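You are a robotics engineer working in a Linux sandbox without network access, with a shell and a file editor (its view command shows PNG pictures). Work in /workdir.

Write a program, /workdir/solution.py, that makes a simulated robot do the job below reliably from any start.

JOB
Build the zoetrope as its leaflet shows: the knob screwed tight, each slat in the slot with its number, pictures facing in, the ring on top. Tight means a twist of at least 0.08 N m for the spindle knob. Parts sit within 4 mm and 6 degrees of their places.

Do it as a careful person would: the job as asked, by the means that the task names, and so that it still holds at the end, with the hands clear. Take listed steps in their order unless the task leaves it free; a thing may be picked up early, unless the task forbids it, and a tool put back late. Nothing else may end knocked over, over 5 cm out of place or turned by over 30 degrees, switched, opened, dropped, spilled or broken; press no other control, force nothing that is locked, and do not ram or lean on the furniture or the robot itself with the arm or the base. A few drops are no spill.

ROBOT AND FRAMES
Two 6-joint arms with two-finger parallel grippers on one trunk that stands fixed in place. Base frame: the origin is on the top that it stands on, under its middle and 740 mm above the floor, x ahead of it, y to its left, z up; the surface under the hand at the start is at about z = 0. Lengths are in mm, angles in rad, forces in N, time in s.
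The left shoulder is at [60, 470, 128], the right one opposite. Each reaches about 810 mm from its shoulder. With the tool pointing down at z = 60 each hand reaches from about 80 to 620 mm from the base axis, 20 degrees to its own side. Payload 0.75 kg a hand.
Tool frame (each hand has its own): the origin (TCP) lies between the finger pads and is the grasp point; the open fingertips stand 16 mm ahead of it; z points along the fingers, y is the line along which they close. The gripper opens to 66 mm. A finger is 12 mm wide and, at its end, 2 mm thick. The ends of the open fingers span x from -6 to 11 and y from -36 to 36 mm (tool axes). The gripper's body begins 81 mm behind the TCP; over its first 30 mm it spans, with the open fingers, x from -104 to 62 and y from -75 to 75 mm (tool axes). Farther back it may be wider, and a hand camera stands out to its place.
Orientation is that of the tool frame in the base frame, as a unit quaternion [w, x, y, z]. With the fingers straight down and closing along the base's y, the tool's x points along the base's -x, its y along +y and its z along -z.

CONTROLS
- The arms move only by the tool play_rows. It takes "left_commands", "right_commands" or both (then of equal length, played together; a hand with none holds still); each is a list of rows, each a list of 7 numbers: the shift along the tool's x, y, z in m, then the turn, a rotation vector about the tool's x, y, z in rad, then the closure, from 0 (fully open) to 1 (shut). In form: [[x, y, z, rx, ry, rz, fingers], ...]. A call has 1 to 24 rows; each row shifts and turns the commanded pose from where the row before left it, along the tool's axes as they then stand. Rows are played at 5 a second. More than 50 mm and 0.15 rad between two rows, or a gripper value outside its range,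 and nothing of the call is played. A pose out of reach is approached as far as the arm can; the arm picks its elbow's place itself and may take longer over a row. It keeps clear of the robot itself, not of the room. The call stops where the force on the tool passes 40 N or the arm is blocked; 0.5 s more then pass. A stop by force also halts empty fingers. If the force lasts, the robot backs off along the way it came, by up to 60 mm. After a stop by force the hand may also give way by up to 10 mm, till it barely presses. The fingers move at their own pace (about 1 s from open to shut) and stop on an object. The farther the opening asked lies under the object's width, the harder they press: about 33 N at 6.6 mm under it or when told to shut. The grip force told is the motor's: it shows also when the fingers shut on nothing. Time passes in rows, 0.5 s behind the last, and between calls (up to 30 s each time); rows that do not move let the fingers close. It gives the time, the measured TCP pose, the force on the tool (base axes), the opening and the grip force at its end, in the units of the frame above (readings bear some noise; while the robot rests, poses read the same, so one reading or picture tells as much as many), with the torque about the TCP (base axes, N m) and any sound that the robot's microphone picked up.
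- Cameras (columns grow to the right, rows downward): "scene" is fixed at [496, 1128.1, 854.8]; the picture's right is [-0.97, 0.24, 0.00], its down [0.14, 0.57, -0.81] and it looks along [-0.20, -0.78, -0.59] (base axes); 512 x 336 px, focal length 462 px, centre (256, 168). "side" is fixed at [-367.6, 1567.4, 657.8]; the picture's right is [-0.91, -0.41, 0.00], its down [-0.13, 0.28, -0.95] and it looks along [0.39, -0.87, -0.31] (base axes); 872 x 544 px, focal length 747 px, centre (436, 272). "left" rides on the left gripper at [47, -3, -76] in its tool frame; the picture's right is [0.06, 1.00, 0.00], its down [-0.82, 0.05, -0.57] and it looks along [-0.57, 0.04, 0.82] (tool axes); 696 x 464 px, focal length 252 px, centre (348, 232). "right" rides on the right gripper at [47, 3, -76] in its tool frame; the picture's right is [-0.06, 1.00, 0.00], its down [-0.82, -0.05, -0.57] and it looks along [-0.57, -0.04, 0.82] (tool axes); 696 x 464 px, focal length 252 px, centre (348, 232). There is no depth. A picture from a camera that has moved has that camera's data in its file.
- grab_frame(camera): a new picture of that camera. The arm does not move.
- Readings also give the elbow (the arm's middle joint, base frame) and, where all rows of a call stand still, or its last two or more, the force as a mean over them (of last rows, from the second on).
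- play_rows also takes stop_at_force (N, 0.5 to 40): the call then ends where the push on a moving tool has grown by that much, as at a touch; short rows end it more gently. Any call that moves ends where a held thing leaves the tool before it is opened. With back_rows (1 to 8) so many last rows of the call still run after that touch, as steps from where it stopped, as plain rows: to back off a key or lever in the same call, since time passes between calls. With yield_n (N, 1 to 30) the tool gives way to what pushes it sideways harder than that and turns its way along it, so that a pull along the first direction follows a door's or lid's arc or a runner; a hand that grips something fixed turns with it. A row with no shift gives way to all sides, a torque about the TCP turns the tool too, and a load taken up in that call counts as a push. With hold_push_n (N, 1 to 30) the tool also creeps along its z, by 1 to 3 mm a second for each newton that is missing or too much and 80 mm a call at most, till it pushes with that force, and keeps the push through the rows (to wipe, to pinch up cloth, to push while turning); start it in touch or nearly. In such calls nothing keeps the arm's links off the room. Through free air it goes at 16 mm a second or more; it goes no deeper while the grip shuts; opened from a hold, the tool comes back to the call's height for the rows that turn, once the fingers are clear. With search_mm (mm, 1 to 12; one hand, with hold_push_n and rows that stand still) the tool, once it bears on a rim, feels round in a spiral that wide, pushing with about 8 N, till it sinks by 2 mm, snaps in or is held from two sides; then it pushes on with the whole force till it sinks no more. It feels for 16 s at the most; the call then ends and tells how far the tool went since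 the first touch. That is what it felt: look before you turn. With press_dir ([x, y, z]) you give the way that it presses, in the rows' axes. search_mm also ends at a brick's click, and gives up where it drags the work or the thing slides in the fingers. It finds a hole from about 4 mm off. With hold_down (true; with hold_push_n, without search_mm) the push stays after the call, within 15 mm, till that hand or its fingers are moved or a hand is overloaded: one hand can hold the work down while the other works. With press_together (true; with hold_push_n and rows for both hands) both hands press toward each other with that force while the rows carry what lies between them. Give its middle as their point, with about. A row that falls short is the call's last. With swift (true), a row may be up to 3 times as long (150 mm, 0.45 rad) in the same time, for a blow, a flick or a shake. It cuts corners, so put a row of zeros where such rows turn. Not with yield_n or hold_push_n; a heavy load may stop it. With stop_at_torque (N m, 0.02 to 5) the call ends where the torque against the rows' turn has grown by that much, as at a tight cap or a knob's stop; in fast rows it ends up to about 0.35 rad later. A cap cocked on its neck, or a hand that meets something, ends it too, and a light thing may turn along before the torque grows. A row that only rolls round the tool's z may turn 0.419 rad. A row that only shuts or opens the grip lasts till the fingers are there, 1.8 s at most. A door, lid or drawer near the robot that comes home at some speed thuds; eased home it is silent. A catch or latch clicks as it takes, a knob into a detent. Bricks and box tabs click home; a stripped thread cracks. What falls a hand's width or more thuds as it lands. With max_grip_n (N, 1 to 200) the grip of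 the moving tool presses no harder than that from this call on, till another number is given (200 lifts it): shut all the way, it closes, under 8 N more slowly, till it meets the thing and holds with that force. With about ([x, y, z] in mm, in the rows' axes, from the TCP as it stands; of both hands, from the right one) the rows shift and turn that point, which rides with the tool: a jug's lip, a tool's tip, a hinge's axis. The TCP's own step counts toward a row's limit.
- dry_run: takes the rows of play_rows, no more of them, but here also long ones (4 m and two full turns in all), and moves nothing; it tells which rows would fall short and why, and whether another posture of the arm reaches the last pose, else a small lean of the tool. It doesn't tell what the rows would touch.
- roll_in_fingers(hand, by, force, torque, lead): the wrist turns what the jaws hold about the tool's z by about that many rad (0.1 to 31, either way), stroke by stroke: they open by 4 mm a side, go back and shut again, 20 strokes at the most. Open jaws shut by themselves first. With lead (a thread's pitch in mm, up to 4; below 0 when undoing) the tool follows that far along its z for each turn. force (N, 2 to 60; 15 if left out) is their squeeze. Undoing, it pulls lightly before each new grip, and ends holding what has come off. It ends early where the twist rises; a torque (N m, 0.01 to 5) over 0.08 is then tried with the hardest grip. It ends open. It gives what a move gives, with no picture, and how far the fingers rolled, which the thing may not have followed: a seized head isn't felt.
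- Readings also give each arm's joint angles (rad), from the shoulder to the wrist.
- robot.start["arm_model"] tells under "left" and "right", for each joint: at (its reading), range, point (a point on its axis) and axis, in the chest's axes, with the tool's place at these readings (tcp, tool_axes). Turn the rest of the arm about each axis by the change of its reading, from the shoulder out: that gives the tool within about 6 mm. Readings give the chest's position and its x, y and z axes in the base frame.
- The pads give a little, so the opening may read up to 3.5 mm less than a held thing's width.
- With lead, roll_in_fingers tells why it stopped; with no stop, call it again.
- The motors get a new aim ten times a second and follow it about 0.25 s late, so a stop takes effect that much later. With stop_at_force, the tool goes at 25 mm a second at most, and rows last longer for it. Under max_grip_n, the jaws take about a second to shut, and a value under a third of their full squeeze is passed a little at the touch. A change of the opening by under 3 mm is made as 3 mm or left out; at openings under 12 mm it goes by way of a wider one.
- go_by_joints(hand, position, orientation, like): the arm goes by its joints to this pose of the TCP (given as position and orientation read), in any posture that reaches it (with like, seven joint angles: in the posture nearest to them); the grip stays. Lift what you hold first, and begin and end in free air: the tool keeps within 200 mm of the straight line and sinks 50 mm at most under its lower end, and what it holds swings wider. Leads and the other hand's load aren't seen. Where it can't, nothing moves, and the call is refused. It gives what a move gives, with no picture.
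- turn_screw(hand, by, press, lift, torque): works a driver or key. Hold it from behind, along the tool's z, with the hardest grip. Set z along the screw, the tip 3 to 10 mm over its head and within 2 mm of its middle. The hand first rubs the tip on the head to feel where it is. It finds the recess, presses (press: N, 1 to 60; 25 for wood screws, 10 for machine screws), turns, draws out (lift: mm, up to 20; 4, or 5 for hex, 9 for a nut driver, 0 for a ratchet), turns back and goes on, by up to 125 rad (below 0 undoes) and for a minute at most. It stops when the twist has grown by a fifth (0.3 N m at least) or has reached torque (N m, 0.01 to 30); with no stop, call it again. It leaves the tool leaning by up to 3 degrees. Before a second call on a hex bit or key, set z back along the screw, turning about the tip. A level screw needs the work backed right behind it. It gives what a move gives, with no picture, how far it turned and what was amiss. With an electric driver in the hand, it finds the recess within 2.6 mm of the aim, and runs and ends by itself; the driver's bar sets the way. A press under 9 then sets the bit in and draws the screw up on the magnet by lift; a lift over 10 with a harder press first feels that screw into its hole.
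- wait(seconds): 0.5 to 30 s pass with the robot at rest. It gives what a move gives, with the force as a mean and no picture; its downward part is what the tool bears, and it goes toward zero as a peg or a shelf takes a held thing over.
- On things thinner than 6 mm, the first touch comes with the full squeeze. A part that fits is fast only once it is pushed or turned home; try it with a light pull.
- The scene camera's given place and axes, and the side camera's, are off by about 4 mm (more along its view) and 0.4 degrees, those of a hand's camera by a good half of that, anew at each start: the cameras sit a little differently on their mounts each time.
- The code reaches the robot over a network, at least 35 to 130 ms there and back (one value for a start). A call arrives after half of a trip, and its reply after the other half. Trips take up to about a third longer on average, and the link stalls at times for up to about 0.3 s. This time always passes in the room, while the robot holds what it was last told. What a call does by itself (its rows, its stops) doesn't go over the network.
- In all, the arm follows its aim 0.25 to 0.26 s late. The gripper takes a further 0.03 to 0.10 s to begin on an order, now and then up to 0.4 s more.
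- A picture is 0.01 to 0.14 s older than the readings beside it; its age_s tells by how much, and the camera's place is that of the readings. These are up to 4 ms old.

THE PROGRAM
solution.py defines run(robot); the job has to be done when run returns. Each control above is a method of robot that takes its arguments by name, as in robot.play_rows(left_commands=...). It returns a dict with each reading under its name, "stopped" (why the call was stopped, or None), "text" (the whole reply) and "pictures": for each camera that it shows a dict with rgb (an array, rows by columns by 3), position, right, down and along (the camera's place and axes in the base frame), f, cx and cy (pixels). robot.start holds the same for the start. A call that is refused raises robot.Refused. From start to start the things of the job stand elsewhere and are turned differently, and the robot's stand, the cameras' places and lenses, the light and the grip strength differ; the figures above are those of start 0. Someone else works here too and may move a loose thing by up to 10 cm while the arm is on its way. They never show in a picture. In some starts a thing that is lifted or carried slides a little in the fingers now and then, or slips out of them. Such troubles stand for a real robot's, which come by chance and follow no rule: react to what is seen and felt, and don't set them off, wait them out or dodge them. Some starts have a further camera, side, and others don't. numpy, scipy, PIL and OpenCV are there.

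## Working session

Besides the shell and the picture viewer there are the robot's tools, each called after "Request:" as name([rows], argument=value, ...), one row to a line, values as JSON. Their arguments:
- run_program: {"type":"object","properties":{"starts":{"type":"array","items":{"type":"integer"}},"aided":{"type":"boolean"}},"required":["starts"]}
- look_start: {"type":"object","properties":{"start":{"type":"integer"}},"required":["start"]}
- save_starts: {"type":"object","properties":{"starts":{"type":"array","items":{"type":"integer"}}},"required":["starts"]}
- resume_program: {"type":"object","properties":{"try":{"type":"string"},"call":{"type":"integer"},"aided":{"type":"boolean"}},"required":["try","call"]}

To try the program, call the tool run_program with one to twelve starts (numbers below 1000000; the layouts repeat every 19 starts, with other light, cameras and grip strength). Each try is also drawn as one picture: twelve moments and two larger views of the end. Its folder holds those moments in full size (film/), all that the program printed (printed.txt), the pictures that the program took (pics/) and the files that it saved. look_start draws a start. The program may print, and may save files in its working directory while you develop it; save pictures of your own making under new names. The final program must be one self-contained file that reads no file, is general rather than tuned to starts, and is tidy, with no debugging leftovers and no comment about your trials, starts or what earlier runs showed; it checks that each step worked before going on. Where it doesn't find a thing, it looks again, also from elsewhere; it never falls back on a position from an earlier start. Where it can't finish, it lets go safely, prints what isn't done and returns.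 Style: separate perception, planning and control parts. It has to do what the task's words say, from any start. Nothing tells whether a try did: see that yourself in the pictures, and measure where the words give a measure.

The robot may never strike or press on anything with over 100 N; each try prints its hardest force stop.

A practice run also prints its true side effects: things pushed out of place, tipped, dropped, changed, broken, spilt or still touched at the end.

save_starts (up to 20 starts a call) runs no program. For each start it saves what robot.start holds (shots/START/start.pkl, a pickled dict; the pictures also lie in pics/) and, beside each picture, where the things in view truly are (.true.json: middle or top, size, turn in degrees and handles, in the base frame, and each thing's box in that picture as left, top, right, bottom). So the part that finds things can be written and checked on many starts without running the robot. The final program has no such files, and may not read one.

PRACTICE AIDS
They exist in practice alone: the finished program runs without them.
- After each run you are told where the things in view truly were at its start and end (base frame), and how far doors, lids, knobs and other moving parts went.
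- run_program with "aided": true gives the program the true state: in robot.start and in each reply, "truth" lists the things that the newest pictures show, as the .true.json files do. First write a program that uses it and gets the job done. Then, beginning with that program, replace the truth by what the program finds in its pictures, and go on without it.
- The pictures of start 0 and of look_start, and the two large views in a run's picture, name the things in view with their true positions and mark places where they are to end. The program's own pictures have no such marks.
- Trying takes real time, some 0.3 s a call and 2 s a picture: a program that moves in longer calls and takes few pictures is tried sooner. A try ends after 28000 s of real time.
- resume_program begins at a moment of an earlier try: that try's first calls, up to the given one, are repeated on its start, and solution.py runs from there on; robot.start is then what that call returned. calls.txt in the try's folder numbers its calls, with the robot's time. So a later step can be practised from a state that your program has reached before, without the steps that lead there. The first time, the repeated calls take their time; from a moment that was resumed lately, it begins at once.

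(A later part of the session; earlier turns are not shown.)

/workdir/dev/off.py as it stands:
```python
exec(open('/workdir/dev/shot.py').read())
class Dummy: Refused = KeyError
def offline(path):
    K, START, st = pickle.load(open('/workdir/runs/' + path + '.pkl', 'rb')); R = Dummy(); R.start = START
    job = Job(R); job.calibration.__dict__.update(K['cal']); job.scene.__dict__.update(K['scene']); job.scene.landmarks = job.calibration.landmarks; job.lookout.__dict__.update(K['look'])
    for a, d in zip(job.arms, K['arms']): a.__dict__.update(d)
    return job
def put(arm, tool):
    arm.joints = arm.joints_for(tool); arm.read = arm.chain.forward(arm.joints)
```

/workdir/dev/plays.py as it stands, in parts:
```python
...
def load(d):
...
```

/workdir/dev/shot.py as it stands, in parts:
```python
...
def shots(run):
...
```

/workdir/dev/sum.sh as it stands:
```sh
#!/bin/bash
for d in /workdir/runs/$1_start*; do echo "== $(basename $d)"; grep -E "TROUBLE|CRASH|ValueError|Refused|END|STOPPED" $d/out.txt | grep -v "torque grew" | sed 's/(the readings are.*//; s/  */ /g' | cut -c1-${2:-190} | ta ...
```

Request:
run_program(starts=[160,161,163,164,165,166,167,168,169,170,171,172], aided=true)

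```text
start 160: the program ran to its end; ended at 1009 s after 602 calls; force stops 0; side effects: none; picture: runs/044_start160/film.png
truly, at the start (base frame, mm): zoetrope foot middle [216.0, 34.0, 47.0], turned -98.0 degrees; brass bearing middle [512.0, 482.0, 6.0], turned -78.0 degrees; slotted disc middle [246.0, 247.0, 22.0], turned -90.0 degrees; white spacer middle [319.0, 112.0, 6.0], turned 116.0 degrees; picture slat middle [401.0, -260.0, 52.0], turned -90.0 degrees; picture slat middle [397.0, 343.0, 52.0], turned -90.0 degrees; picture slat middle [400.0, -422.0, 52.0], turned -90.0 degrees; picture slat middle [396.0, 181.0, 52.0], turned -90.0 degrees; picture slat middle [398.0, 451.0, 52.0], turned -90.0 degrees; picture slat middle [401.0, -206.0, 52.0], turned -90.0 degrees; picture slat middle [397.0, 289.0, 52.0], turned -90.0 degrees; picture slat middle [400.0, -368.0, 52.0], turned -90.0 degrees; picture slat middle [397.0, 397.0, 52.0], turned -90.0 degrees; picture slat middle [401.0, -152.0, 52.0], turned -90.0 degrees; picture slat middle [400.0, -314.0, 52.0], turned -90.0 degrees; picture slat middle [396.0, 235.0, 52.0], turned -90.0 degrees
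truly, at the end (base frame, mm): zoetrope foot middle [225.0, -2.0, 47.0], turned -100.0 degrees; slotted disc middle [225.0, -2.0, 61.0], turned 88.0 degrees; white spacer middle [225.0, -2.0, 80.0], turned -44.0 degrees; picture slat middle [169.0, 33.0, 95.0], turned 58.0 degrees; picture slat middle [193.0, 57.0, 95.0], turned 28.0 degrees; picture slat middle [227.0, 65.0, 95.0], turned -2.0 degrees; picture slat middle [261.0, 56.0, 95.0], turned -32.0 degrees; picture slat middle [286.0, 30.0, 95.0], turned -62.0 degrees; picture slat middle [293.0, -4.0, 95.0], turned -92.0 degrees; picture slat middle [283.0, -38.0, 95.0], turned -122.0 degrees; picture slat middle [256.0, -60.0, 95.0], turned -152.0 degrees; picture slat middle [223.0, -69.0, 95.0], turned 178.0 degrees; picture slat middle [190.0, -58.0, 95.0], turned 148.0 degrees; picture slat middle [167.0, -33.0, 95.0], turned 118.0 degrees; picture slat middle [158.0, 0.0, 95.0], turned 88.0 degrees; top ring middle [226.0, -2.0, 132.0], turned 92.0 degrees
The zoetrope is built.

start 161: the program ran to its end; ended at 1231 s after 790 calls; force stops 0; side effects: none; picture: runs/044_start161/film.png
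truly, at the start (base frame, mm): zoetrope foot middle [350.0, 39.0, 47.0], turned -77.0 degrees; slotted disc middle [249.0, 420.0, 21.0], turned 11.0 degrees; white spacer middle [701.0, 278.0, 6.0], turned 79.0 degrees; picture slat middle [497.0, -230.0, 52.0], turned -86.0 degrees; picture slat middle [511.0, 366.0, 52.0], turned -90.0 degrees; picture slat middle [508.0, -391.0, 52.0], turned -86.0 degrees; picture slat middle [511.0, 204.0, 52.0], turned -90.0 degrees; picture slat middle [511.0, 474.0, 52.0], turned -90.0 degrees; picture slat middle [494.0, -176.0, 52.0], turned -86.0 degrees; picture slat middle [511.0, 312.0, 52.0], turned -90.0 degrees; picture slat middle [504.0, -337.0, 52.0], turned -86.0 degrees; picture slat middle [511.0, 420.0, 52.0], turned -90.0 degrees; picture slat middle [491.0, -122.0, 52.0], turned -86.0 degrees; picture slat middle [501.0, -284.0, 52.0], turned -86.0 degrees; picture slat middle [511.0, 258.0, 52.0], turned -90.0 degrees; top ring middle [320.0, -173.0, 17.0], turned -106.0 degrees
truly, at the end (base frame, mm): zoetrope foot middle [229.0, -4.0, 47.0], turned -76.0 degrees; slotted disc middle [229.0, -4.0, 61.0], turned 89.0 degrees; picture slat middle [173.0, 31.0, 95.0], turned 59.0 degrees; picture slat middle [197.0, 56.0, 95.0], turned 29.0 degrees; picture slat middle [231.0, 64.0, 95.0], turned -1.0 degrees; picture slat middle [265.0, 53.0, 95.0], turned -31.0 degrees; picture slat middle [289.0, 29.0, 95.0], turned -61.0 degrees; picture slat middle [297.0, -5.0, 95.0], turned -91.0 degrees; picture slat middle [287.0, -39.0, 95.0], turned -121.0 degrees; picture slat middle [262.0, -63.0, 95.0], turned -151.0 degrees; picture slat middle [228.0, -70.0, 95.0], turned 179.0 degrees; picture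 slat middle [195.0, -60.0, 95.0], turned 149.0 degrees; picture slat middle [171.0, -35.0, 95.0], turned 119.0 degrees; picture slat middle [162.0, -2.0, 95.0], turned 89.0 degrees; top ring middle [230.0, -1.0, 132.0], turned -120.0 degrees; spindle knob middle [229.0, -4.0, 95.0], turned 153.0 degrees
The zoetrope is built.

start 163: the program ran to its end; ended at 945 s after 604 calls; force stops 0; side effects: none; picture: runs/044_start163/film.png
truly, at the start (base frame, mm): zoetrope foot middle [215.0, 48.0, 47.0], turned -97.0 degrees; brass bearing middle [313.0, 499.0, 15.0], turned 102.0 degrees; slotted disc middle [261.0, 269.0, 22.0], turned -90.0 degrees; white spacer middle [27.0, 148.0, 6.0], turned -9.0 degrees; picture slat middle [388.0, -255.0, 52.0], turned -94.0 degrees; picture slat middle [411.0, 366.0, 52.0], turned -90.0 degrees; picture slat middle [377.0, -416.0, 52.0], turned -94.0 degrees; picture slat middle [411.0, 204.0, 52.0], turned -90.0 degrees; picture slat middle [411.0, 474.0, 52.0], turned -90.0 degrees; picture slat middle [391.0, -201.0, 52.0], turned -94.0 degrees; picture slat middle [411.0, 312.0, 52.0], turned -90.0 degrees; picture slat middle [380.0, -363.0, 52.0], turned -94.0 degrees; picture slat middle [411.0, 420.0, 52.0], turned -90.0 degrees; picture slat middle [395.0, -147.0, 52.0], turned -94.0 degrees; picture slat middle [384.0, -309.0, 52.0], turned -94.0 degrees; picture slat middle [411.0, 258.0, 52.0], turned -90.0 degrees
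truly, at the end (base frame, mm): zoetrope foot middle [231.0, 1.0, 47.0], turned -110.0 degrees; brass bearing middle [231.0, 1.0, 42.0], turned 118.0 degrees; slotted disc middle [231.0, 1.0, 61.0], turned 89.0 degrees; white spacer middle [231.0, 1.0, 80.0], turned -121.0 degrees; picture slat middle [174.0, 35.0, 95.0], turned 59.0 degrees; picture slat middle [199.0, 60.0, 95.0], turned 29.0 degrees; picture slat middle [232.0, 68.0, 95.0], turned -1.0 degrees; picture slat middle [267.0, 59.0, 95.0], turned -31.0 degrees; picture slat middle [290.0, 33.0, 95.0], turned -61.0 degrees; picture slat middle [298.0, -1.0, 95.0], turned -91.0 degrees; picture slat middle [289.0, -35.0, 95.0], turned -121.0 degrees; picture slat middle [263.0, -58.0, 95.0], turned -151.0 degrees; picture slat middle [229.0, -66.0, 95.0], turned 179.0 degrees; picture slat middle [196.0, -56.0, 95.0], turned 149.0 degrees; picture slat middle [172.0, -32.0, 95.0], turned 119.0 degrees; picture slat middle [163.0, 2.0, 95.0], turned 89.0 degrees
The zoetrope is built.

start 164: the program ran to its end; ended at 973 s after 635 calls; force stops 0; side effects: none; picture: runs/044_start164/film.png
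truly, at the start (base frame, mm): zoetrope foot middle [317.0, 60.0, 47.0], turned -83.0 degrees; brass bearing middle [411.0, 476.0, 15.0], turned 69.0 degrees; slotted disc middle [225.0, 301.0, 22.0], turned 6.0 degrees; white spacer middle [246.0, 422.0, 15.0], turned -120.0 degrees; picture slat middle [486.0, -207.0, 52.0], turned -85.0 degrees; picture slat middle [485.0, 343.0, 52.0], turned -92.0 degrees; picture slat middle [499.0, -368.0, 52.0], turned -85.0 degrees; picture slat middle [480.0, 181.0, 52.0], turned -92.0 degrees; picture slat middle [488.0, 451.0, 52.0], turned -92.0 degrees; picture slat middle [482.0, -153.0, 52.0], turned -85.0 degrees; picture slat middle [483.0, 289.0, 52.0], turned -92.0 degrees; picture slat middle [495.0, -314.0, 52.0], turned -85.0 degrees; picture slat middle [487.0, 397.0, 52.0], turned -92.0 degrees; picture slat middle [477.0, -99.0, 52.0], turned -85.0 degrees; picture slat middle [490.0, -261.0, 52.0], turned -85.0 degrees; picture slat middle [482.0, 235.0, 52.0], turned -92.0 degrees
truly, at the end (base frame, mm): zoetrope foot middle [235.0, 16.0, 47.0], turned -95.0 degrees; brass bearing middle [235.0, 16.0, 42.0], turned 5.0 degrees; slotted disc middle [235.0, 16.0, 61.0], turned 102.0 degrees; white spacer middle [235.0, 16.0, 80.0], turned 53.0 degrees; picture slat middle [172.0, 37.0, 95.0], turned 72.0 degrees; picture slat middle [190.0, 67.0, 95.0], turned 42.0 degrees; picture slat middle [222.0, 82.0, 95.0], turned 12.0 degrees; picture slat middle [257.0, 80.0, 95.0], turned -18.0 degrees; picture slat middle [285.0, 60.0, 95.0], turned -48.0 degrees; picture slat middle [301.0, 30.0, 95.0], turned -78.0 degrees; picture slat middle [299.0, -5.0, 95.0], turned -108.0 degrees; picture slat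 middle [280.0, -35.0, 95.0], turned -138.0 degrees; picture slat middle [249.0, -49.0, 95.0], turned -168.0 degrees; picture slat middle [214.0, -47.0, 95.0], turned 162.0 degrees; picture slat middle [186.0, -28.0, 95.0], turned 132.0 degrees; picture slat middle [170.0, 3.0, 95.0], turned 102.0 degrees
The zoetrope is built.

start 165: the program ran to its end; ended at 1027 s after 695 calls; force stops 0; side effects: none; picture: runs/044_start165/film.png
truly, at the start (base frame, mm): zoetrope foot middle [307.0, 90.0, 47.0], turned -74.0 degrees; brass bearing middle [241.0, 526.0, 15.0], turned -160.0 degrees; slotted disc middle [284.0, 321.0, 22.0], turned -88.0 degrees; white spacer middle [163.0, 242.0, 9.0], turned 102.0 degrees; picture slat middle [452.0, -171.0, 52.0], turned -90.0 degrees; picture slat middle [431.0, 422.0, 52.0], turned -88.0 degrees; picture slat middle [451.0, -333.0, 52.0], turned -90.0 degrees; picture slat middle [436.0, 260.0, 52.0], turned -88.0 degrees; picture slat middle [427.0, 530.0, 52.0], turned -88.0 degrees; picture slat middle [453.0, -117.0, 52.0], turned -90.0 degrees; picture slat middle [432.0, 368.0, 52.0], turned -88.0 degrees; picture slat middle [451.0, -279.0, 52.0], turned -90.0 degrees; picture slat middle [429.0, 476.0, 52.0], turned -88.0 degrees; picture slat middle [453.0, -63.0, 52.0], turned -90.0 degrees; picture slat middle [452.0, -225.0, 52.0], turned -90.0 degrees; picture slat middle [434.0, 314.0, 52.0], turned -88.0 degrees
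truly, at the end (base frame, mm): zoetrope foot middle [238.0, 50.0, 47.0], turned -76.0 degrees; brass bearing middle [238.0, 50.0, 42.0], turned 173.0 degrees; slotted disc middle [238.0, 50.0, 61.0], turned 133.0 degrees; white spacer middle [238.0, 50.0, 80.0], turned -46.0 degrees; picture slat middle [173.0, 35.0, 95.0], turned 103.0 degrees; picture slat middle [173.0, 70.0, 95.0], turned 73.0 degrees; picture slat middle [193.0, 98.0, 95.0], turned 43.0 degrees; picture slat middle [223.0, 116.0, 95.0], turned 13.0 degrees; picture slat middle [258.0, 116.0, 95.0], turned -17.0 degrees; picture slat middle [287.0, 96.0, 95.0], turned -47.0 degrees; picture slat middle [304.0, 66.0, 95.0], turned -77.0 degrees; picture slat middle [304.0, 31.0, 95.0], turned -107.0 degrees; picture slat middle [285.0, 0.0, 95.0], turned -137.0 degrees; picture slat middle [254.0, -15.0, 95.0], turned -167.0 degrees; picture slat middle [220.0, -14.0, 95.0], turned 163.0 degrees; picture slat middle [190.0, 4.0, 95.0], turned 133.0 degrees
The zoetrope is built.

start 166: the program ran to its end; ended at 1012 s after 617 calls; force stops 0; side effects: none; picture: runs/044_start166/film.png
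truly, at the start (base frame, mm): zoetrope foot middle [237.0, 59.0, 47.0], turned -105.0 degrees; brass bearing middle [123.0, 290.0, 6.0], turned 29.0 degrees; slotted disc middle [261.0, 269.0, 22.0], turned -90.0 degrees; white spacer middle [109.0, 345.0, 6.0], turned -127.0 degrees; picture slat middle [395.0, -256.0, 52.0], turned -89.0 degrees; picture slat middle [411.0, 366.0, 52.0], turned -90.0 degrees; picture slat middle [398.0, -418.0, 52.0], turned -89.0 degrees; picture slat middle [411.0, 204.0, 52.0], turned -90.0 degrees; picture slat middle [411.0, 474.0, 52.0], turned -90.0 degrees; picture slat middle [394.0, -202.0, 52.0], turned -89.0 degrees; picture slat middle [411.0, 312.0, 52.0], turned -90.0 degrees; picture slat middle [397.0, -364.0, 52.0], turned -89.0 degrees; picture slat middle [411.0, 420.0, 52.0], turned -90.0 degrees; picture slat middle [393.0, -148.0, 52.0], turned -89.0 degrees; picture slat middle [396.0, -310.0, 52.0], turned -89.0 degrees; picture slat middle [411.0, 258.0, 52.0], turned -90.0 degrees
truly, at the end (base frame, mm): zoetrope foot middle [237.0, 1.0, 47.0], turned -113.0 degrees; brass bearing middle [237.0, 1.0, 42.0], turned 31.0 degrees; slotted disc middle [237.0, 1.0, 61.0], turned 88.0 degrees; white spacer middle [238.0, 1.0, 80.0], turned -2.0 degrees; picture slat middle [180.0, 37.0, 95.0], turned 58.0 degrees; picture slat middle [205.0, 61.0, 95.0], turned 28.0 degrees; picture slat middle [240.0, 69.0, 95.0], turned -2.0 degrees; picture slat middle [273.0, 59.0, 95.0], turned -32.0 degrees; picture slat middle [297.0, 33.0, 95.0], turned -62.0 degrees; picture slat middle [305.0, -1.0, 95.0], turned -92.0 degrees; picture slat middle [295.0, -35.0, 95.0], turned -122.0 degrees; picture slat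 middle [269.0, -58.0, 95.0], turned -152.0 degrees; picture slat middle [235.0, -65.0, 95.0], turned 178.0 degrees; picture slat middle [202.0, -56.0, 95.0], turned 148.0 degrees; picture slat middle [178.0, -31.0, 95.0], turned 118.0 degrees; picture slat middle [170.0, 4.0, 95.0], turned 89.0 degrees
The zoetrope is built.

start 167: the program ran to its end; ended at 1109 s after 711 calls; force stops 0; side effects: none; picture: runs/044_start167/film.png
truly, at the start (base frame, mm): zoetrope foot middle [314.0, 6.0, 47.0], turned -118.0 degrees; brass bearing middle [428.0, 229.0, 15.0], turned -141.0 degrees; slotted disc middle [242.0, 399.0, 22.0], turned 92.0 degrees; picture slat middle [506.0, -249.0, 52.0], turned -92.0 degrees; picture slat middle [480.0, 352.0, 52.0], turned -96.0 degrees; picture slat middle [500.0, -411.0, 52.0], turned -92.0 degrees; picture slat middle [463.0, 191.0, 52.0], turned -96.0 degrees; picture slat middle [491.0, 460.0, 52.0], turned -96.0 degrees; picture slat middle [508.0, -196.0, 52.0], turned -92.0 degrees; picture slat middle [474.0, 298.0, 52.0], turned -96.0 degrees; picture slat middle [502.0, -357.0, 52.0], turned -92.0 degrees; picture slat middle [485.0, 406.0, 52.0], turned -96.0 degrees; picture slat middle [510.0, -142.0, 52.0], turned -92.0 degrees; picture slat middle [504.0, -303.0, 52.0], turned -92.0 degrees; picture slat middle [469.0, 245.0, 52.0], turned -96.0 degrees; top ring middle [328.0, -222.0, 17.0], turned -161.0 degrees
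truly, at the end (base frame, mm): zoetrope foot middle [225.0, -1.0, 47.0], turned -120.0 degrees; brass bearing middle [225.0, -2.0, 42.0], turned 29.0 degrees; slotted disc middle [225.0, -1.0, 61.0], turned 89.0 degrees; picture slat middle [168.0, 32.0, 95.0], turned 59.0 degrees; picture slat middle [192.0, 57.0, 95.0], turned 29.0 degrees; picture slat middle [226.0, 67.0, 95.0], turned -1.0 degrees; picture slat middle [284.0, 32.0, 95.0], turned -61.0 degrees; picture slat middle [293.0, -2.0, 95.0], turned -91.0 degrees; picture slat middle [284.0, -36.0, 95.0], turned -121.0 degrees; picture slat middle [258.0, -61.0, 95.0], turned -151.0 degrees; picture slat middle [224.0, -69.0, 95.0], turned 179.0 degrees; picture slat middle [192.0, -58.0, 95.0], turned 149.0 degrees; picture slat middle [167.0, -34.0, 95.0], turned 119.0 degrees; picture slat middle [159.0, -1.0, 95.0], turned 89.0 degrees; top ring middle [226.0, -1.0, 132.0], turned -160.0 degrees; spindle knob middle [225.0, -1.0, 95.0], turned -167.0 degrees
The zoetrope is built.

start 168: the program ran to its end; ended at 974 s after 646 calls; force stops 0; side effects: none; picture: runs/044_start168/film.png
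truly, at the start (base frame, mm): zoetrope foot middle [324.0, 32.0, 47.0], turned -89.0 degrees; brass bearing middle [222.0, 68.0, 6.0], turned 33.0 degrees; slotted disc middle [237.0, 285.0, 22.0], turned 166.0 degrees; white spacer middle [285.0, 416.0, 15.0], turned -1.0 degrees; picture slat middle [496.0, -243.0, 52.0], turned -91.0 degrees; picture slat middle [487.0, 372.0, 52.0], turned -89.0 degrees; picture slat middle [494.0, -405.0, 52.0], turned -91.0 degrees; picture slat middle [491.0, 210.0, 52.0], turned -89.0 degrees; picture slat middle [485.0, 480.0, 52.0], turned -89.0 degrees; picture slat middle [497.0, -189.0, 52.0], turned -91.0 degrees; picture slat middle [488.0, 318.0, 52.0], turned -89.0 degrees; picture slat middle [494.0, -351.0, 52.0], turned -91.0 degrees; picture slat middle [486.0, 426.0, 52.0], turned -89.0 degrees; picture slat middle [498.0, -135.0, 52.0], turned -91.0 degrees; picture slat middle [495.0, -297.0, 52.0], turned -91.0 degrees; picture slat middle [490.0, 264.0, 52.0], turned -89.0 degrees
truly, at the end (base frame, mm): zoetrope foot middle [292.0, 8.0, 47.0], turned -89.0 degrees; brass bearing middle [292.0, 8.0, 42.0], turned 172.0 degrees; slotted disc middle [292.0, 8.0, 61.0], turned 90.0 degrees; white spacer middle [292.0, 8.0, 80.0], turned -124.0 degrees; picture slat middle [235.0, 41.0, 95.0], turned 60.0 degrees; picture slat middle [258.0, 67.0, 95.0], turned 30.0 degrees; picture slat middle [293.0, 75.0, 95.0], turned 0.0 degrees; picture slat middle [327.0, 68.0, 95.0], turned -30.0 degrees; picture slat middle [351.0, 42.0, 95.0], turned -60.0 degrees; picture slat middle [360.0, 8.0, 95.0], turned -90.0 degrees; picture slat middle [350.0, -25.0, 95.0], turned -120.0 degrees; picture slat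 middle [326.0, -49.0, 95.0], turned -150.0 degrees; picture slat middle [293.0, -58.0, 95.0], turned -180.0 degrees; picture slat middle [259.0, -51.0, 95.0], turned 150.0 degrees; picture slat middle [235.0, -25.0, 95.0], turned 120.0 degrees; picture slat middle [224.0, 8.0, 95.0], turned 90.0 degrees
The zoetrope is built.

start 169: the program ran to its end; ended at 1046 s after 659 calls; force stops 0; side effects: none; picture: runs/044_start169/film.png
truly, at the start (base frame, mm): zoetrope foot middle [335.0, 10.0, 47.0], turned -98.0 degrees; brass bearing middle [360.0, 519.0, 6.0], turned -85.0 degrees; slotted disc middle [265.0, 235.0, 22.0], turned -171.0 degrees; white spacer middle [191.0, 411.0, 6.0], turned 121.0 degrees; picture slat middle [501.0, -251.0, 52.0], turned -94.0 degrees; picture slat middle [511.0, 366.0, 52.0], turned -90.0 degrees; picture slat middle [490.0, -413.0, 52.0], turned -94.0 degrees; picture slat middle [511.0, 204.0, 52.0], turned -90.0 degrees; picture slat middle [511.0, 474.0, 52.0], turned -90.0 degrees; picture slat middle [504.0, -198.0, 52.0], turned -94.0 degrees; picture slat middle [511.0, 312.0, 52.0], turned -90.0 degrees; picture slat middle [494.0, -359.0, 52.0], turned -94.0 degrees; picture slat middle [511.0, 420.0, 52.0], turned -90.0 degrees; picture slat middle [508.0, -144.0, 52.0], turned -94.0 degrees; picture slat middle [497.0, -305.0, 52.0], turned -94.0 degrees; picture slat middle [511.0, 258.0, 52.0], turned -90.0 degrees
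truly, at the end (base frame, mm): zoetrope foot middle [231.0, 2.0, 47.0], turned -102.0 degrees; brass bearing middle [231.0, 1.0, 42.0], turned 132.0 degrees; slotted disc middle [231.0, 2.0, 61.0], turned 89.0 degrees; white spacer middle [231.0, 2.0, 80.0], turned -35.0 degrees; picture slat middle [175.0, 36.0, 95.0], turned 59.0 degrees; picture slat middle [199.0, 61.0, 95.0], turned 29.0 degrees; picture slat middle [233.0, 69.0, 95.0], turned -1.0 degrees; picture slat middle [266.0, 59.0, 95.0], turned -31.0 degrees; picture slat middle [291.0, 34.0, 95.0], turned -61.0 degrees; picture slat middle [299.0, 0.0, 95.0], turned -91.0 degrees; picture slat middle [290.0, -34.0, 95.0], turned -121.0 degrees; picture slat middle [264.0, -58.0, 95.0], turned -151.0 degrees; picture slat middle [230.0, -65.0, 95.0], turned 179.0 degrees; picture slat middle [196.0, -56.0, 95.0], turned 149.0 degrees; picture slat middle [172.0, -31.0, 95.0], turned 119.0 degrees; picture slat middle [163.0, 4.0, 95.0], turned 89.0 degrees
The zoetrope is built.

start 170: the program ran to its end; ended at 1194 s after 777 calls; force stops 0; side effects: none; picture: runs/044_start170/film.png
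truly, at the start (base frame, mm): zoetrope foot middle [360.0, 9.0, 47.0], turned -111.0 degrees; brass bearing middle [472.0, 192.0, 15.0], turned -107.0 degrees; slotted disc middle [244.0, 388.0, 21.0], turned -154.0 degrees; white spacer middle [388.0, 130.0, 6.0], turned 0.0 degrees; picture slat middle [489.0, -231.0, 52.0], turned -91.0 degrees; picture slat middle [506.0, 371.0, 52.0], turned -90.0 degrees; picture slat middle [487.0, -393.0, 52.0], turned -91.0 degrees; picture slat middle [505.0, 209.0, 52.0], turned -90.0 degrees; picture slat middle [506.0, 479.0, 52.0], turned -90.0 degrees; picture slat middle [490.0, -177.0, 52.0], turned -91.0 degrees; picture slat middle [506.0, 317.0, 52.0], turned -90.0 degrees; picture slat middle [488.0, -339.0, 52.0], turned -91.0 degrees; picture slat middle [506.0, 425.0, 52.0], turned -90.0 degrees; picture slat middle [490.0, -123.0, 52.0], turned -91.0 degrees; picture slat middle [488.0, -285.0, 52.0], turned -91.0 degrees; picture slat middle [506.0, 263.0, 52.0], turned -90.0 degrees
truly, at the end (base frame, mm): zoetrope foot middle [225.0, -4.0, 47.0], turned -115.0 degrees; brass bearing middle [224.0, -4.0, 42.0], turned -152.0 degrees; slotted disc middle [224.0, -4.0, 61.0], turned 89.0 degrees; white spacer middle [225.0, -3.0, 80.0], turned -134.0 degrees; picture slat middle [166.0, 31.0, 95.0], turned 59.0 degrees; picture slat middle [192.0, 55.0, 95.0], turned 29.0 degrees; picture slat middle [225.0, 64.0, 95.0], turned -1.0 degrees; picture slat middle [259.0, 54.0, 95.0], turned -31.0 degrees; picture slat middle [284.0, 30.0, 95.0], turned -61.0 degrees; picture slat middle [291.0, -5.0, 95.0], turned -91.0 degrees; picture slat middle [281.0, -37.0, 95.0], turned -121.0 degrees; picture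 slat middle [257.0, -63.0, 95.0], turned -151.0 degrees; picture slat middle [224.0, -71.0, 95.0], turned 179.0 degrees; picture slat middle [189.0, -62.0, 95.0], turned 149.0 degrees; picture slat middle [167.0, -36.0, 95.0], turned 119.0 degrees; picture slat middle [158.0, -3.0, 95.0], turned 89.0 degrees
The zoetrope is built.

start 171: the program ran to its end; ended at 962 s after 622 calls; force stops 0; side effects: none; picture: runs/044_start171/film.png
truly, at the start (base frame, mm): zoetrope foot middle [236.0, 46.0, 47.0], turned -91.0 degrees; brass bearing middle [360.0, 229.0, 15.0], turned 140.0 degrees; slotted disc middle [153.0, 249.0, 22.0], turned 136.0 degrees; white spacer middle [376.0, 77.0, 6.0], turned -6.0 degrees; picture slat middle [396.0, -218.0, 52.0], turned -89.0 degrees; picture slat middle [411.0, 366.0, 52.0], turned -90.0 degrees; picture slat middle [400.0, -380.0, 52.0], turned -89.0 degrees; picture slat middle [411.0, 204.0, 52.0], turned -90.0 degrees; picture slat middle [411.0, 474.0, 52.0], turned -90.0 degrees; picture slat middle [395.0, -164.0, 52.0], turned -89.0 degrees; picture slat middle [411.0, 312.0, 52.0], turned -90.0 degrees; picture slat middle [399.0, -326.0, 52.0], turned -89.0 degrees; picture slat middle [411.0, 420.0, 52.0], turned -90.0 degrees; picture slat middle [394.0, -110.0, 52.0], turned -89.0 degrees; picture slat middle [398.0, -272.0, 52.0], turned -89.0 degrees; picture slat middle [411.0, 258.0, 52.0], turned -90.0 degrees
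truly, at the end (base frame, mm): zoetrope foot middle [228.0, 14.0, 47.0], turned -90.0 degrees; brass bearing middle [228.0, 14.0, 42.0], turned 94.0 degrees; slotted disc middle [228.0, 14.0, 61.0], turned 102.0 degrees; white spacer middle [228.0, 14.0, 80.0], turned -168.0 degrees; picture slat middle [164.0, 35.0, 95.0], turned 72.0 degrees; picture slat middle [184.0, 64.0, 95.0], turned 42.0 degrees; picture slat middle [215.0, 81.0, 95.0], turned 12.0 degrees; picture slat middle [250.0, 79.0, 95.0], turned -18.0 degrees; picture slat middle [279.0, 59.0, 95.0], turned -48.0 degrees; picture slat middle [295.0, 27.0, 95.0], turned -78.0 degrees; picture slat middle [292.0, -7.0, 95.0], turned -108.0 degrees; picture slat middle [273.0, -37.0, 95.0], turned -138.0 degrees; picture slat middle [242.0, -52.0, 95.0], turned -168.0 degrees; picture slat middle [207.0, -49.0, 95.0], turned 162.0 degrees; picture slat middle [179.0, -30.0, 95.0], turned 132.0 degrees; picture slat middle [161.0, 0.0, 95.0], turned 102.0 degrees
The zoetrope is built.

start 172: the program ran to its end; ended at 960 s after 637 calls; force stops 0; side effects: none; picture: runs/044_start172/film.png
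truly, at the start (base frame, mm): zoetrope foot middle [325.0, 26.0, 47.0], turned -74.0 degrees; brass bearing middle [268.0, 428.0, 15.0], turned -29.0 degrees; slotted disc middle [274.0, 234.0, 22.0], turned -169.0 degrees; white spacer middle [459.0, 216.0, 15.0], turned 93.0 degrees; picture slat middle [483.0, -234.0, 52.0], turned -85.0 degrees; picture slat middle [494.0, 356.0, 52.0], turned -85.0 degrees; picture slat middle [497.0, -395.0, 52.0], turned -85.0 degrees; picture slat middle [507.0, 194.0, 52.0], turned -85.0 degrees; picture slat middle [485.0, 463.0, 52.0], turned -85.0 degrees; picture slat middle [479.0, -180.0, 52.0], turned -85.0 degrees; picture slat middle [498.0, 302.0, 52.0], turned -85.0 degrees; picture slat middle [492.0, -341.0, 52.0], turned -85.0 degrees; picture slat middle [489.0, 410.0, 52.0], turned -85.0 degrees; picture slat middle [474.0, -126.0, 52.0], turned -85.0 degrees; picture slat middle [488.0, -287.0, 52.0], turned -85.0 degrees; picture slat middle [502.0, 248.0, 52.0], turned -85.0 degrees
truly, at the end (base frame, mm): zoetrope foot middle [236.0, 0.0, 47.0], turned -68.0 degrees; brass bearing middle [236.0, 0.0, 42.0], turned -60.0 degrees; slotted disc middle [236.0, 0.0, 61.0], turned 89.0 degrees; white spacer middle [236.0, 0.0, 80.0], turned -51.0 degrees; picture slat middle [179.0, 35.0, 95.0], turned 59.0 degrees; picture slat middle [204.0, 59.0, 95.0], turned 29.0 degrees; picture slat middle [238.0, 68.0, 95.0], turned -1.0 degrees; picture slat middle [271.0, 58.0, 95.0], turned -31.0 degrees; picture slat middle [296.0, 33.0, 95.0], turned -61.0 degrees; picture slat middle [304.0, -2.0, 95.0], turned -91.0 degrees; picture slat middle [294.0, -35.0, 95.0], turned -121.0 degrees; picture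 slat middle [269.0, -60.0, 95.0], turned -151.0 degrees; picture slat middle [234.0, -67.0, 95.0], turned 179.0 degrees; picture slat middle [201.0, -57.0, 95.0], turned 149.0 degrees; picture slat middle [177.0, -32.0, 95.0], turned 119.0 degrees; picture slat middle [169.0, 2.0, 95.0], turned 89.0 degrees
The zoetrope is built.
```

```bash
cd /workdir; dev/sum.sh 044 | cut -c1-200; grep -c "descend False" runs/044_*/out.txt; grep -h "close_on . -> False\|feel_round\|settle failed\|check_slat_face" runs/044_*/out.txt | cut -c1-140
```

```text
== 044_start160
 602 1009 END ['foot', 'bearing', 'disc', 'spacer', 'knob', 1, 2, 3, 4, 5, 6, 7, 8, 9, 10, 11, 12, 'ring'] cpu 69
== 044_start161
 143 227 TROUBLE find the bearing is nowhere to be seen
 790 1231 END ['foot', 'bearing', 'disc', 'spacer', 'knob', 1, 2, 3, 4, 5, 6, 7, 8, 9, 10, 11, 12, 'ring'] cpu 102
== 044_start163
 604 945 END ['foot', 'bearing', 'disc', 'spacer', 'knob', 1, 2, 3, 4, 5, 6, 7, 8, 9, 10, 11, 12, 'ring'] cpu 68
== 044_start164
 635 973 END ['foot', 'bearing', 'disc', 'spacer', 'knob', 1, 2, 3, 4, 5, 6, 7, 8, 9, 10, 11, 12, 'ring'] cpu 66
== 044_start165
 695 1027 END ['foot', 'bearing', 'disc', 'spacer', 'knob', 1, 2, 3, 4, 5, 6, 7, 8, 9, 10, 11, 12, 'ring'] cpu 73
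== 044_start166
 617 1012 END ['foot', 'bearing', 'disc', 'spacer', 'knob', 1, 2, 3, 4, 5, 6, 7, 8, 9, 10, 11, 12, 'ring'] cpu 67
== 044_start167
 711 1109 END ['foot', 'bearing', 'disc', 'spacer', 'knob', 1, 2, 3, 4, 5, 6, 7, 8, 9, 10, 11, 12, 'ring'] cpu 85
== 044_start168
 646 974 END ['foot', 'bearing', 'disc', 'spacer', 'knob', 1, 2, 3, 4, 5, 6, 7, 8, 9, 10, 11, 12, 'ring'] cpu 61
== 044_start169
 659 1046 END ['foot', 'bearing', 'disc', 'spacer', 'knob', 1, 2, 3, 4, 5, 6, 7, 8, 9, 10, 11, 12, 'ring'] cpu 72
== 044_start170
 777 1194 END ['foot', 'bearing', 'disc', 'spacer', 'knob', 1, 2, 3, 4, 5, 6, 7, 8, 9, 10, 11, 12, 'ring'] cpu 101
== 044_start171
 622 962 END ['foot', 'bearing', 'disc', 'spacer', 'knob', 1, 2, 3, 4, 5, 6, 7, 8, 9, 10, 11, 12, 'ring'] cpu 63
== 044_start172
 637 960 END ['foot', 'bearing', 'disc', 'spacer', 'knob', 1, 2, 3, 4, 5, 6, 7, 8, 9, 10, 11, 12, 'ring'] cpu 69
runs/044_start160/out.txt:0
runs/044_start161/out.txt:0
runs/044_start163/out.txt:0
runs/044_start164/out.txt:0
runs/044_start165/out.txt:0
runs/044_start166/out.txt:0
runs/044_start167/out.txt:0
runs/044_start168/out.txt:0
runs/044_start169/out.txt:0
runs/044_start170/out.txt:0
runs/044_start171/out.txt:0
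runs/044_start172/out.txt:0
 112   160   settle failed 10 [-0.1  0.4 -0.1 -0.1 -0.7  1.1]
 418   616   settle failed 8 [ 0.3 -0.4 -0.1  0.4 -1.   0.7]
 476   700   settle failed 8 [-0.6  0.1  0.   0.1 -1.   0.9]
 587   876   settle failed 8 [ 0.   0.2 -0.1 -0.2  0.9  0.2]
 488   769   settle failed 8 [-0.8 -0.1 -0.   0.6 -1.6 -0.3]
 633   990   settle failed 8 [ 0.1 -0.3 -0.   0.8  0.4  0.2]
 120   177   settle failed 10 [-0.1 -0.4  0.4  0.5 -0.6  0.3]
 142   200   settle failed 10 [-0.4  0.2 -0.1 -0.4 -0.5  0.7]
 436   652   settle failed 8 [-0.4 -0.5 -0.3  1.4 -0.  -0.2]
```

```bash
cd /workdir && for d in runs/044_* runs/042_*; do echo $d; sed -n '/KEPT ring/,$p' $d/out.txt | grep -E "fit_at_seat|choose_centring| sight .* disc" | tail -4 | sed 's/fit([0-9.,]*) d\[[^]]*\]//' | cut -c1-170; done 2>&1 | head -120
```

```text
runs/044_start160
 599  1000   sight v104 disc -> False 
 599  1000   fit_at_seat v104 ring -> fit(0.93,142)  est [235.3  -0.7 132.8] ^0.1>0 
 600  1000   sight v105 disc -> False 
 600  1000   fit_at_seat v105 ring -> fit(0.94,144)  est [235.3  -0.7 132.8] ^0.1>0 
runs/044_start161
 787  1225   sight v152 disc -> False 
 787  1225   fit_at_seat v152 ring -> fit(0.98,94)  est [231.3   2.2 133. ] ^0.0>-0 true [230.0, -1.0, 132.0] ^0>-120.0
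 788  1225   sight v153 disc -> False 
 788  1225   fit_at_seat v153 ring -> fit(0.97,93)  est [231.3   2.3 132.9] ^0.1>0 true [230.0, -1.0, 132.0] ^0>-120.0
runs/044_start163
 601   937   sight v101 disc -> False 
 601   937   fit_at_seat v101 ring -> fit(0.91,138)  est [231.1   1.4 133.4] ^0.2>0 
 602   937   sight v102 disc -> False 
 602   937   fit_at_seat v102 ring -> fit(0.91,138)  est [231.1   1.4 133.2] ^0.2>0 
runs/044_start164
 632   967   sight v104 disc -> False 
 632   967   fit_at_seat v104 ring -> fit(0.95,109)  est [234.2  17.1 132.7] ^0.1>-0 
 633   967   sight v105 disc -> False 
 633   967   fit_at_seat v105 ring -> fit(0.96,110)  est [234.2  17.1 132.7] ^0.1>-0 
runs/044_start165
 693  1024   sight v111 disc -> False 
 693  1024   fit_at_seat v111 ring -> fit(0.93,127)  est [238.2  51.8 133. ] ^0.2>-0 
 694  1024   sight v112 disc -> False 
 694  1024   fit_at_seat v112 ring -> fit(0.93,127)  est [238.2  51.8 133. ] ^0.1>0 
runs/044_start166
 614  1003   sight v101 disc -> False 
 614  1003   fit_at_seat v101 ring -> fit(0.94,133)  est [236.4   2.4 133.2] ^0.1>0 
 615  1003   sight v102 disc -> False 
 615  1003   fit_at_seat v102 ring -> fit(0.93,132)  est [236.4   2.4 133.2] ^0.1>0 
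runs/044_start167
 709  1106   sight v111 disc -> False 
 709  1106   fit_at_seat v111 ring -> fit(0.95,123)  est [230.3  -0.  133.3] ^0.1>-0 true [226.0, -1.0, 132.0] ^0>-160.0
 710  1106   sight v112 disc -> False 
 710  1106   fit_at_seat v112 ring -> fit(0.95,124)  est [230.3  -0.  133.2] ^0.1>-0 true [226.0, -1.0, 132.0] ^0>-160.0
runs/044_start168
 643   967   sight v99 disc -> False 
 643   967   fit_at_seat v99 ring -> fit(0.97,125)  est [285.    5.4 133.2] ^0.2>0 
 644   967   sight v100 disc -> False 
 644   967   fit_at_seat v100 ring -> fit(0.96,126)  est [285.    5.5 133.2] ^0.2>-0 
runs/044_start169
 656  1040   sight v103 disc -> False 
 656  1040   fit_at_seat v103 ring -> fit(0.98,115)  est [230.7  -0.4 133.4] ^0.2>-0 
 657  1040   sight v104 disc -> False 
 657  1040   fit_at_seat v104 ring -> fit(0.96,114)  est [230.7  -0.3 133.3] ^0.2>0 
runs/044_start170
 775  1189   sight v120 disc -> False 
 775  1189   fit_at_seat v120 ring -> fit(0.96,156)  est [226.    2.  133.1] ^0.2>0 
 776  1189   sight v121 disc -> False 
 776  1189   fit_at_seat v121 ring -> fit(0.96,156)  est [226.    2.  133.2] ^0.2>0 
runs/044_start171
 619   956   sight v102 disc -> False 
 619   956   fit_at_seat v102 ring -> fit(0.97,112)  est [232.1  16.7 133.2] ^0.2>0 
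 620   956   sight v103 disc -> False 
 620   956   fit_at_seat v103 ring -> fit(0.97,116)  est [232.2  16.6 133.1] ^0.2>0 
runs/044_start172
 634   954   sight v101 disc -> False 
 634   954   fit_at_seat v101 ring -> fit(0.95,113)  est [232.5  -3.3 133.1] ^0.1>0 
 635   954   sight v102 disc -> False 
 635   954   fit_at_seat v102 ring -> fit(0.96,114)  est [232.6  -3.3 133.1] ^0.2>0 
runs/042_start143
runs/042_start144
 593   930   sight v99 disc -> False 
 593   930   fit_at_seat v99 ring -> fit(0.95,146)  est [234.2   0.8 133. ] ^0.2>0 
 594   930   sight v100 disc -> False 
 594   930   fit_at_seat v100 ring -> fit(0.93,142)  est [234.2   0.8 133.1] ^0.2>0 
runs/042_start150
 808  1163   sight v138 disc -> False 
 808  1163   fit_at_seat v138 ring -> fit(0.89,191)  est [166.7  25.7 132.6] ^0.1>0 
 809  1163   sight v139 disc -> False 
 809  1163   fit_at_seat v139 ring -> fit(0.89,190)  est [166.7  25.8 132.7] ^0.1>0 
runs/042_start151
 656  1018   sight v104 disc -> False 
 656  1018   fit_at_seat v104 ring -> fit(0.93,122)  est [231.   -1.6 133.3] ^0.2>-0 
 657  1018   sight v105 disc -> False 
 657  1018   fit_at_seat v105 ring -> fit(0.93,121)  est [231.1  -1.6 133.1] ^0.2>-0 
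runs/042_start152
 638   982   sight v107 disc -> False 
 638   982   fit_at_seat v107 ring -> fit(0.93,108)  est [233.8  20.2 133.3] ^0.2>-0 
 639   982   sight v108 disc -> False 
 639   982   fit_at_seat v108 ring -> fit(0.94,110)  est [233.8  20.3 133.4] ^0.3>0 
runs/042_start153
 646   998   sight v104 disc -> False 
 646   998   fit_at_seat v104 ring -> fit(0.95,158)  est [227.6   0.7 133.3] ^0.1>0 
 647   998   sight v105 disc -> False 
 647   998   fit_at_seat v105 ring -> fit(0.96,159)  est [227.5   0.8 133.2] ^0.2>0 
runs/042_start154
 662  1055   sight v104 disc -> False 
 662  1055   fit_at_seat v104 ring -> fit(0.93,155)  est [231.2   1.1 133.2] ^0.2>0 
 663  1055   sight v105 disc -> False 
 663  1055   fit_at_seat v105 ring -> fit(0.96,159)  est [231.2   1.2 133.1] ^0.2>0 
runs/042_start155
 681  1053   sight v108 disc -> False 
 681  1053   fit_at_seat v108 ring -> fit(0.94,107)  est [229.1   1.6 133.1] ^0.2>0 
 682  1053   sight v109 disc -> False 
 682  1053   fit_at_seat v109 ring -> fit(0.93,108)  est [229.2   1.7 133.1] ^0.1>0 
runs/042_start156
 684  1048   sight v108 disc -> False 
 684  1048   fit_at_seat v108 ring -> fit(0.95,126)  est [231.9  -1.2 133.2] ^0.1>0 true [234.0, -2.0, 132.0] ^0>76.0
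 685  1048   sight v109 disc -> False 
 685  1048   fit_at_seat v109 ring -> fit(0.98,129)  est [231.9  -1.2 133.2] ^0.1>0 true [234.0, -2.0, 132.0] ^0>76.0
runs/042_start157
 640   961   sight v103 disc -> False 
 640   961   fit_at_seat v103 ring -> fit(0.97,123)  est [234.8  21.3 133.4] ^0.2>0 
 641   961   sight v104 disc -> False 
 641   961   fit_at_seat v104 ring -> fit(0.96,122)  est [234.8  21.4 133.4] ^0.2>0 
runs/042_start158
 646  1049   sight v106 disc -> False 
 646  1049   fit_at_seat v106 ring -> fit(0.95,104)  est [236.2   2.4 133.5] ^0.2>0 
 647  1049   sight v107 disc -> False 
 647  1049   fit_at_seat v107 ring -> fit(0.96,107)  est [236.2   2.4 133. ] ^0.2>0 
runs/042_start159
 663  1030   sight v108 disc -> False 
 663  1030   fit_at_seat v108 ring -> fit(0.94,99)  est [275.9  -4.6 133.3] ^0.1>-0 
 664  1030   sight v109 disc -> False 
 664  1030   fit_at_seat v109 ring -> fit(0.93,99)  est [275.9  -4.6 133.2] ^0.1>-0 
```

```bash
cd /workdir && grep KEPT runs/044_start170/out.txt | awk '{printf "%s:%s ", $4, $1}'; echo;  sed -n '1,/KEPT disc/p' runs/044_start170/out.txt | grep -v "sight" | cut -c1-200 | head -70
```

```text
bearing:66 disc:126 spacer:253 knob:281 1:388 2:417 3:441 4:470 5:503 6:534 7:563 8:595 9:622 10:649 11:677 12:702 ring:728 end:777 
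   1     0  fit_fingers v -> fit(1.00,64) [-3.9  0.2 -0.7]
   2     0  fit_fingers v -> fit(1.00,64) [ 1.4 -1.4 -5.1]
   2     0  survey 
  15    19   dial v4 300.0
  15    19   study L disc
  21    30   study L foot
  40    58   study R foot
  46    67   candidates  -> ([ 260.  -188.5    9. ])
  46    67   candidates  -> ([477.  199.5   9. ],[460.5 214.5   9. ],[462. 186.   0.],[484.5 220.5   9. ],[492. 186.   0.])
  46    67   candidates  -> ([394.5 135.    0. ],[610.5 456.    0. ],[655.5 465.    0. ],[648.  493.5   0. ],[622.5 369.    0. ])
  46    67   candidates  -> ([ 556.5 -238.5    0. ],[ 541.5 -255.     0. ],[ 564.  -259.5    0. ],[ 559.5 -216.     0. ],[ 534. -234.    0.])
  46    67   cloths_in  -> ([668.8 401.6   0. ],[ 494.9 -559.6    0. ])
  46    67  read_racks 
  56    89  read_racks  -> None [(1, [495.0, -228.0]), (2, [506.0, 381.0]), (3, [491.0, -390.0]), (4, [509.0, 218.0]), (5, [505.0, 489.0]), (6, [496.0, -174.0]), (7, [508.0, 326.0]), (8, [492.0, -337.
  56    89  find ring
  58    92   candidates  -> ([ 261.5 -185.5    9. ])
  58    92   likeliest v28 ring -> (0.99,[ 256.6 -187.2   10.6]^0.5>0)
  58    92   recognise ring [ 260.  -188.5    9. ] -> v28 est [ 256.6 -187.3   18.6] ^0.5>0 
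  58    92  find bearing
  61    97   candidates  -> ([477.  199.5   9. ],[462. 186.   0.],[492. 186.   0.],[460.5 214.5   9. ],[498. 207.   9.])
  61    97   likeliest v29 bearing -> (0.82,[477.6 199.9   8.7]^0.2>0)
  61    97   recognise bearing [477.  199.5   9. ] -> v29 est [477.6 199.9  14.7] ^0.2>0 true [472.0, 192.0, 15.0] ^0>-107.0
  61    97  find spacer
  63   100   candidates  -> ([393.  136.5   0. ],[705.  289.5   0. ])
  63   100   likeliest v30 spacer -> (1.00,[393.4 135.6   0.1]^0.2>0)
  63   100   recognise spacer [394.5 135.    0. ] -> v30 est [393.4 135.6   6.1] ^0.2>0 true [388.0, 130.0, 6.0] ^0>0.0
  63   100  find knob
  66   106   candidates  -> ([ 555.  -241.5    0. ],[ 571.5 -226.5    0. ],[ 571.5 -256.5    0. ],[ 538.5 -226.5    0. ],[ 538.5 -256.5    0. ])
  66   106   likeliest v31 knob -> (0.85,[ 556.4 -241.5    0.1]^0.8>-0)
  66   106   recognise knob [ 556.5 -238.5    0. ] -> v31 est [ 556.5 -241.5    8.1] ^0.8>-0 
  66   106  KEPT bearing
  66   106  slip_on bearing
  66   106   bring_foot_near 
  66   106    way_to_better_site  -> ([235.   0.   0.])
  66   106    way_to_better_site  -> ([235.   0.   0.])
  66   106    choose_grip foot -> (L,[ 0.7 -1.3 70.6]^166.0>120,29.74) tool [367.5  12.4  70.6]^14.0>-60
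  70   116    refit v32 foot -> True fit(0.78,108) d[-0.   0.   0.  -0.1  0.  -0.5] est [366.6  13.9  47.5] ^0.0>-0 true [360.0, 9.0, 47.0] ^0>-111.0
  76   122    descend True calls 6 off [-0.5  0.1 -0.2  1.2 -1.1 -0. ]
  77   123    close_on L -> True gap 7.8 off [-0.4  0.2 -0.2  0.8 -1.3 -1.2]
  77   123    way_to_better_site  -> ([235.   0.   0.])
  89   143    study L foot
  94   148   pick bearing
  94   148    choose_grip bearing -> (L,[ 3.4  0.9 17.5]^180.0>-165,48.00) tool [480.9 200.8  26.2]^0.2>15
  97   153    refit v35 bearing -> True fit(0.92,70) d[ 0.1 -0.2 -0.  -1.2  0.2 -0.5] est [476.3 200.1  14.2] ^0.4>-0 true [472.0, 192.0, 15.0] ^0>-107.0
 104   160    descend True calls 7 off [-0.5 -0.2 -0.3  0.5 -0.9  0.7]
 105   161    close_on L -> True gap 24.1 off [-0.4 -0.1 -0.3  0.3 -0.7  0.7]
 109   168   check_load L -> v36 fit(0.82,51) d[ 2.   0.6  0.   0.3 -0.6 -0.4] slid [ 0.1  2.1 -0.  -0.6  0.1  0.4]est [234.5  -1.7 115. ] ^2.0>-90 true [228.0, -4.0, 116.0] ^0>163.0
 109   168   confirm_base L v36
 115   180   check_load L -> v38 fit(0.75,47) d[ 1.8  0.5 -0.   0.4 -0.8 -0.6] slid [-0.   1.9 -0.  -0.8  0.2  0.6]est [315.2  -2.3 113.6] ^0.1>-90 true [308.0, -5.0, 115.0] ^2>163.0
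 115   180   confirm_base L v38
 121   186   lower 16.9 went 11.5 [ 0.4 -0.5 90.4] gap 23.5
 125   194  check_seat bearing
 126   194   fit_at_seat v39 bearing -> fit(0.69,36) fit(0.69,36) d[ 0.  -0.2  0.   0.2 -0.5  0.1] est [316.7  -2.3  42.1] ^0.2>0 true [310.0, -7.0, 42.0] ^0>172.0
 126   194  KEPT disc
```

```bash
cd /workdir && cat > tmp/t2.py <<'E'
exec(open('/workdir/dev/off.py').read())
import glob, os, re
for d in sorted(glob.glob('/workdir/runs/03[3-9]_*')+glob.glob('/workdir/runs/04*')):
    if not os.path.exists(d+'/shots.pkl'): continue
    S=pickle.load(open(d+'/shots.pkl','rb'))
    if not S or 'ring' not in S[-1]['mounted']: continue
    L=[l for l in open(d+'/out.txt') if 'fit_at_seat' in l and ' ring ' in l]
    if not L: continue
    est=np.array(re.search(r'est \[(.*?)\]',L[-1])[1].split(),float)
    ax=S[-1]['things']['disc'][:3,3]
    T=S[-1]['truth'] or []
    r=[t for t in T if t['name'].endswith('ring') and 'bear' not in t['name']]
    c=[t for s in S[-3:] for t in s['truth'] or [] if t['name'].endswith(('disc','foot'))]
    nc=sum('choose_centring' in l for l in open(d+'/out.txt'))
    print(os.path.basename(d), 'est off', (est-ax)[:2], 'true', (np.array(r[0]['centre'])-c[-1]['centre'])[:2] if r and c else '', 'centrings', nc)
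E
python tmp/t2.py
```

```text
034_start101 est off [-0.03 -0.59] true  centrings 0
034_start105 est off [-1.59  1.2 ] true  centrings 0
034_start108 est off [-0.34  1.1 ] true  centrings 0
034_start110 est off [-0.29  1.14] true  centrings 0
034_start47 est off [-0.66 -0.14] true [0. 0.] centrings 0
034_start66 est off [-0.19 -0.38] true [ 1. -1.] centrings 1
034_start97 est off [1.57 0.43] true  centrings 1
034_start98 est off [-0.6   0.14] true  centrings 0
034_start99 est off [-0.86  0.26] true  centrings 1
035_start100 est off [-2.02  0.13] true  centrings 0
035_start102 est off [0.25 0.38] true  centrings 0
035_start103 est off [-0.67  1.43] true  centrings 0
035_start106 est off [1.45 1.08] true  centrings 0
035_start107 est off [ 0.37 -0.38] true  centrings 1
035_start111 est off [0.55 0.97] true  centrings 1
035_start112 est off [0.22 1.41] true  centrings 0
035_start91 est off [0.36 2.32] true  centrings 0
035_start95 est off [ 1.18 -0.34] true  centrings 1
035_start96 est off [ 0.   -2.14] true  centrings 1
037_start109 est off [-0.12  0.39] true  centrings 0
037_start114 est off [-0.4  1.1] true  centrings 0
037_start116 est off [0.59 0.12] true  centrings 0
037_start117 est off [-0.92  0.57] true  centrings 0
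037_start121 est off [-0.46 -0.65] true  centrings 0
037_start122 est off [-0.24  0.29] true  centrings 0
037_start123 est off [-0.22 -0.87] true [-1.  0.] centrings 0
037_start124 est off [-0.59 -1.23] true  centrings 0
037_start125 est off [ 1.55 -0.79] true  centrings 0
037_start129 est off [-1.67  0.62] true  centrings 0
037_start131 est off [-0.68  1.12] true  centrings 0
038_start113 est off [-0.99 -0.31] true  centrings 0
038_start115 est off [-0.72 -1.49] true  centrings 0
038_start118 est off [-0.68 -1.12] true  centrings 0
038_start119 est off [-0.21  0.26] true  centrings 1
038_start120 est off [-0.1  1.5] true  centrings 0
038_start126 est off [-0.58 -0.82] true  centrings 0
038_start127 est off [0.53 1.43] true  centrings 1
038_start128 est off [ 0.2  -1.89] true  centrings 0
038_start130 est off [ 0.03 -1.46] true  centrings 0
038_start132 est off [-0.83  0.31] true  centrings 0
038_start134 est off [-0.56 -0.79] true  centrings 1
038_start137 est off [-0.38  0.  ] true  centrings 1
040_start144 est off [1.13 0.06] true  centrings 0
041_start143 est off [-1.81  0.94] true  centrings 1
041_start162 est off [-0.03  0.16] true  centrings 0
042_start144 est off [-0.71 -1.12] true  centrings 0
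042_start150 est off [-0.26  1.96] true  centrings 0
042_start151 est off [ 0.84 -1.77] true  centrings 1
042_start152 est off [-0.47  0.28] true  centrings 1
042_start153 est off [ 0.04 -0.2 ] true  centrings 1
042_start154 est off [-0.83  0.03] true  centrings 1
042_start155 est off [-1.9   0.09] true  centrings 0
042_start156 est off [-0.33  1.82] true [0. 2.] centrings 0
042_start157 est off [-0.51 -0.4 ] true  centrings 1
042_start158 est off [-0.36  1.42] true  centrings 0
042_start159 est off [-1.09 -0.15] true  centrings 0
044_start160 est off [ 1.2  -0.57] true  centrings 0
044_start161 est off [0.06 1.89] true [1. 3.] centrings 0
044_start163 est off [ 0.59 -1.35] true  centrings 0
044_start164 est off [-1.89 -0.51] true  centrings 0
044_start165 est off [0.98 0.48] true  centrings 1
044_start166 est off [ 1.02 -0.16] true  centrings 0
044_start167 est off [0.02 1.25] true [1. 0.] centrings 1
044_start168 est off [-0.72 -0.1 ] true  centrings 0
044_start169 est off [-0.08 -1.81] true  centrings 0
044_start170 est off [-0.79  0.37] true  centrings 1
044_start171 est off [-0.89 -0.02] true  centrings 0
044_start172 est off [-0.03 -1.63] true  centrings 0
```

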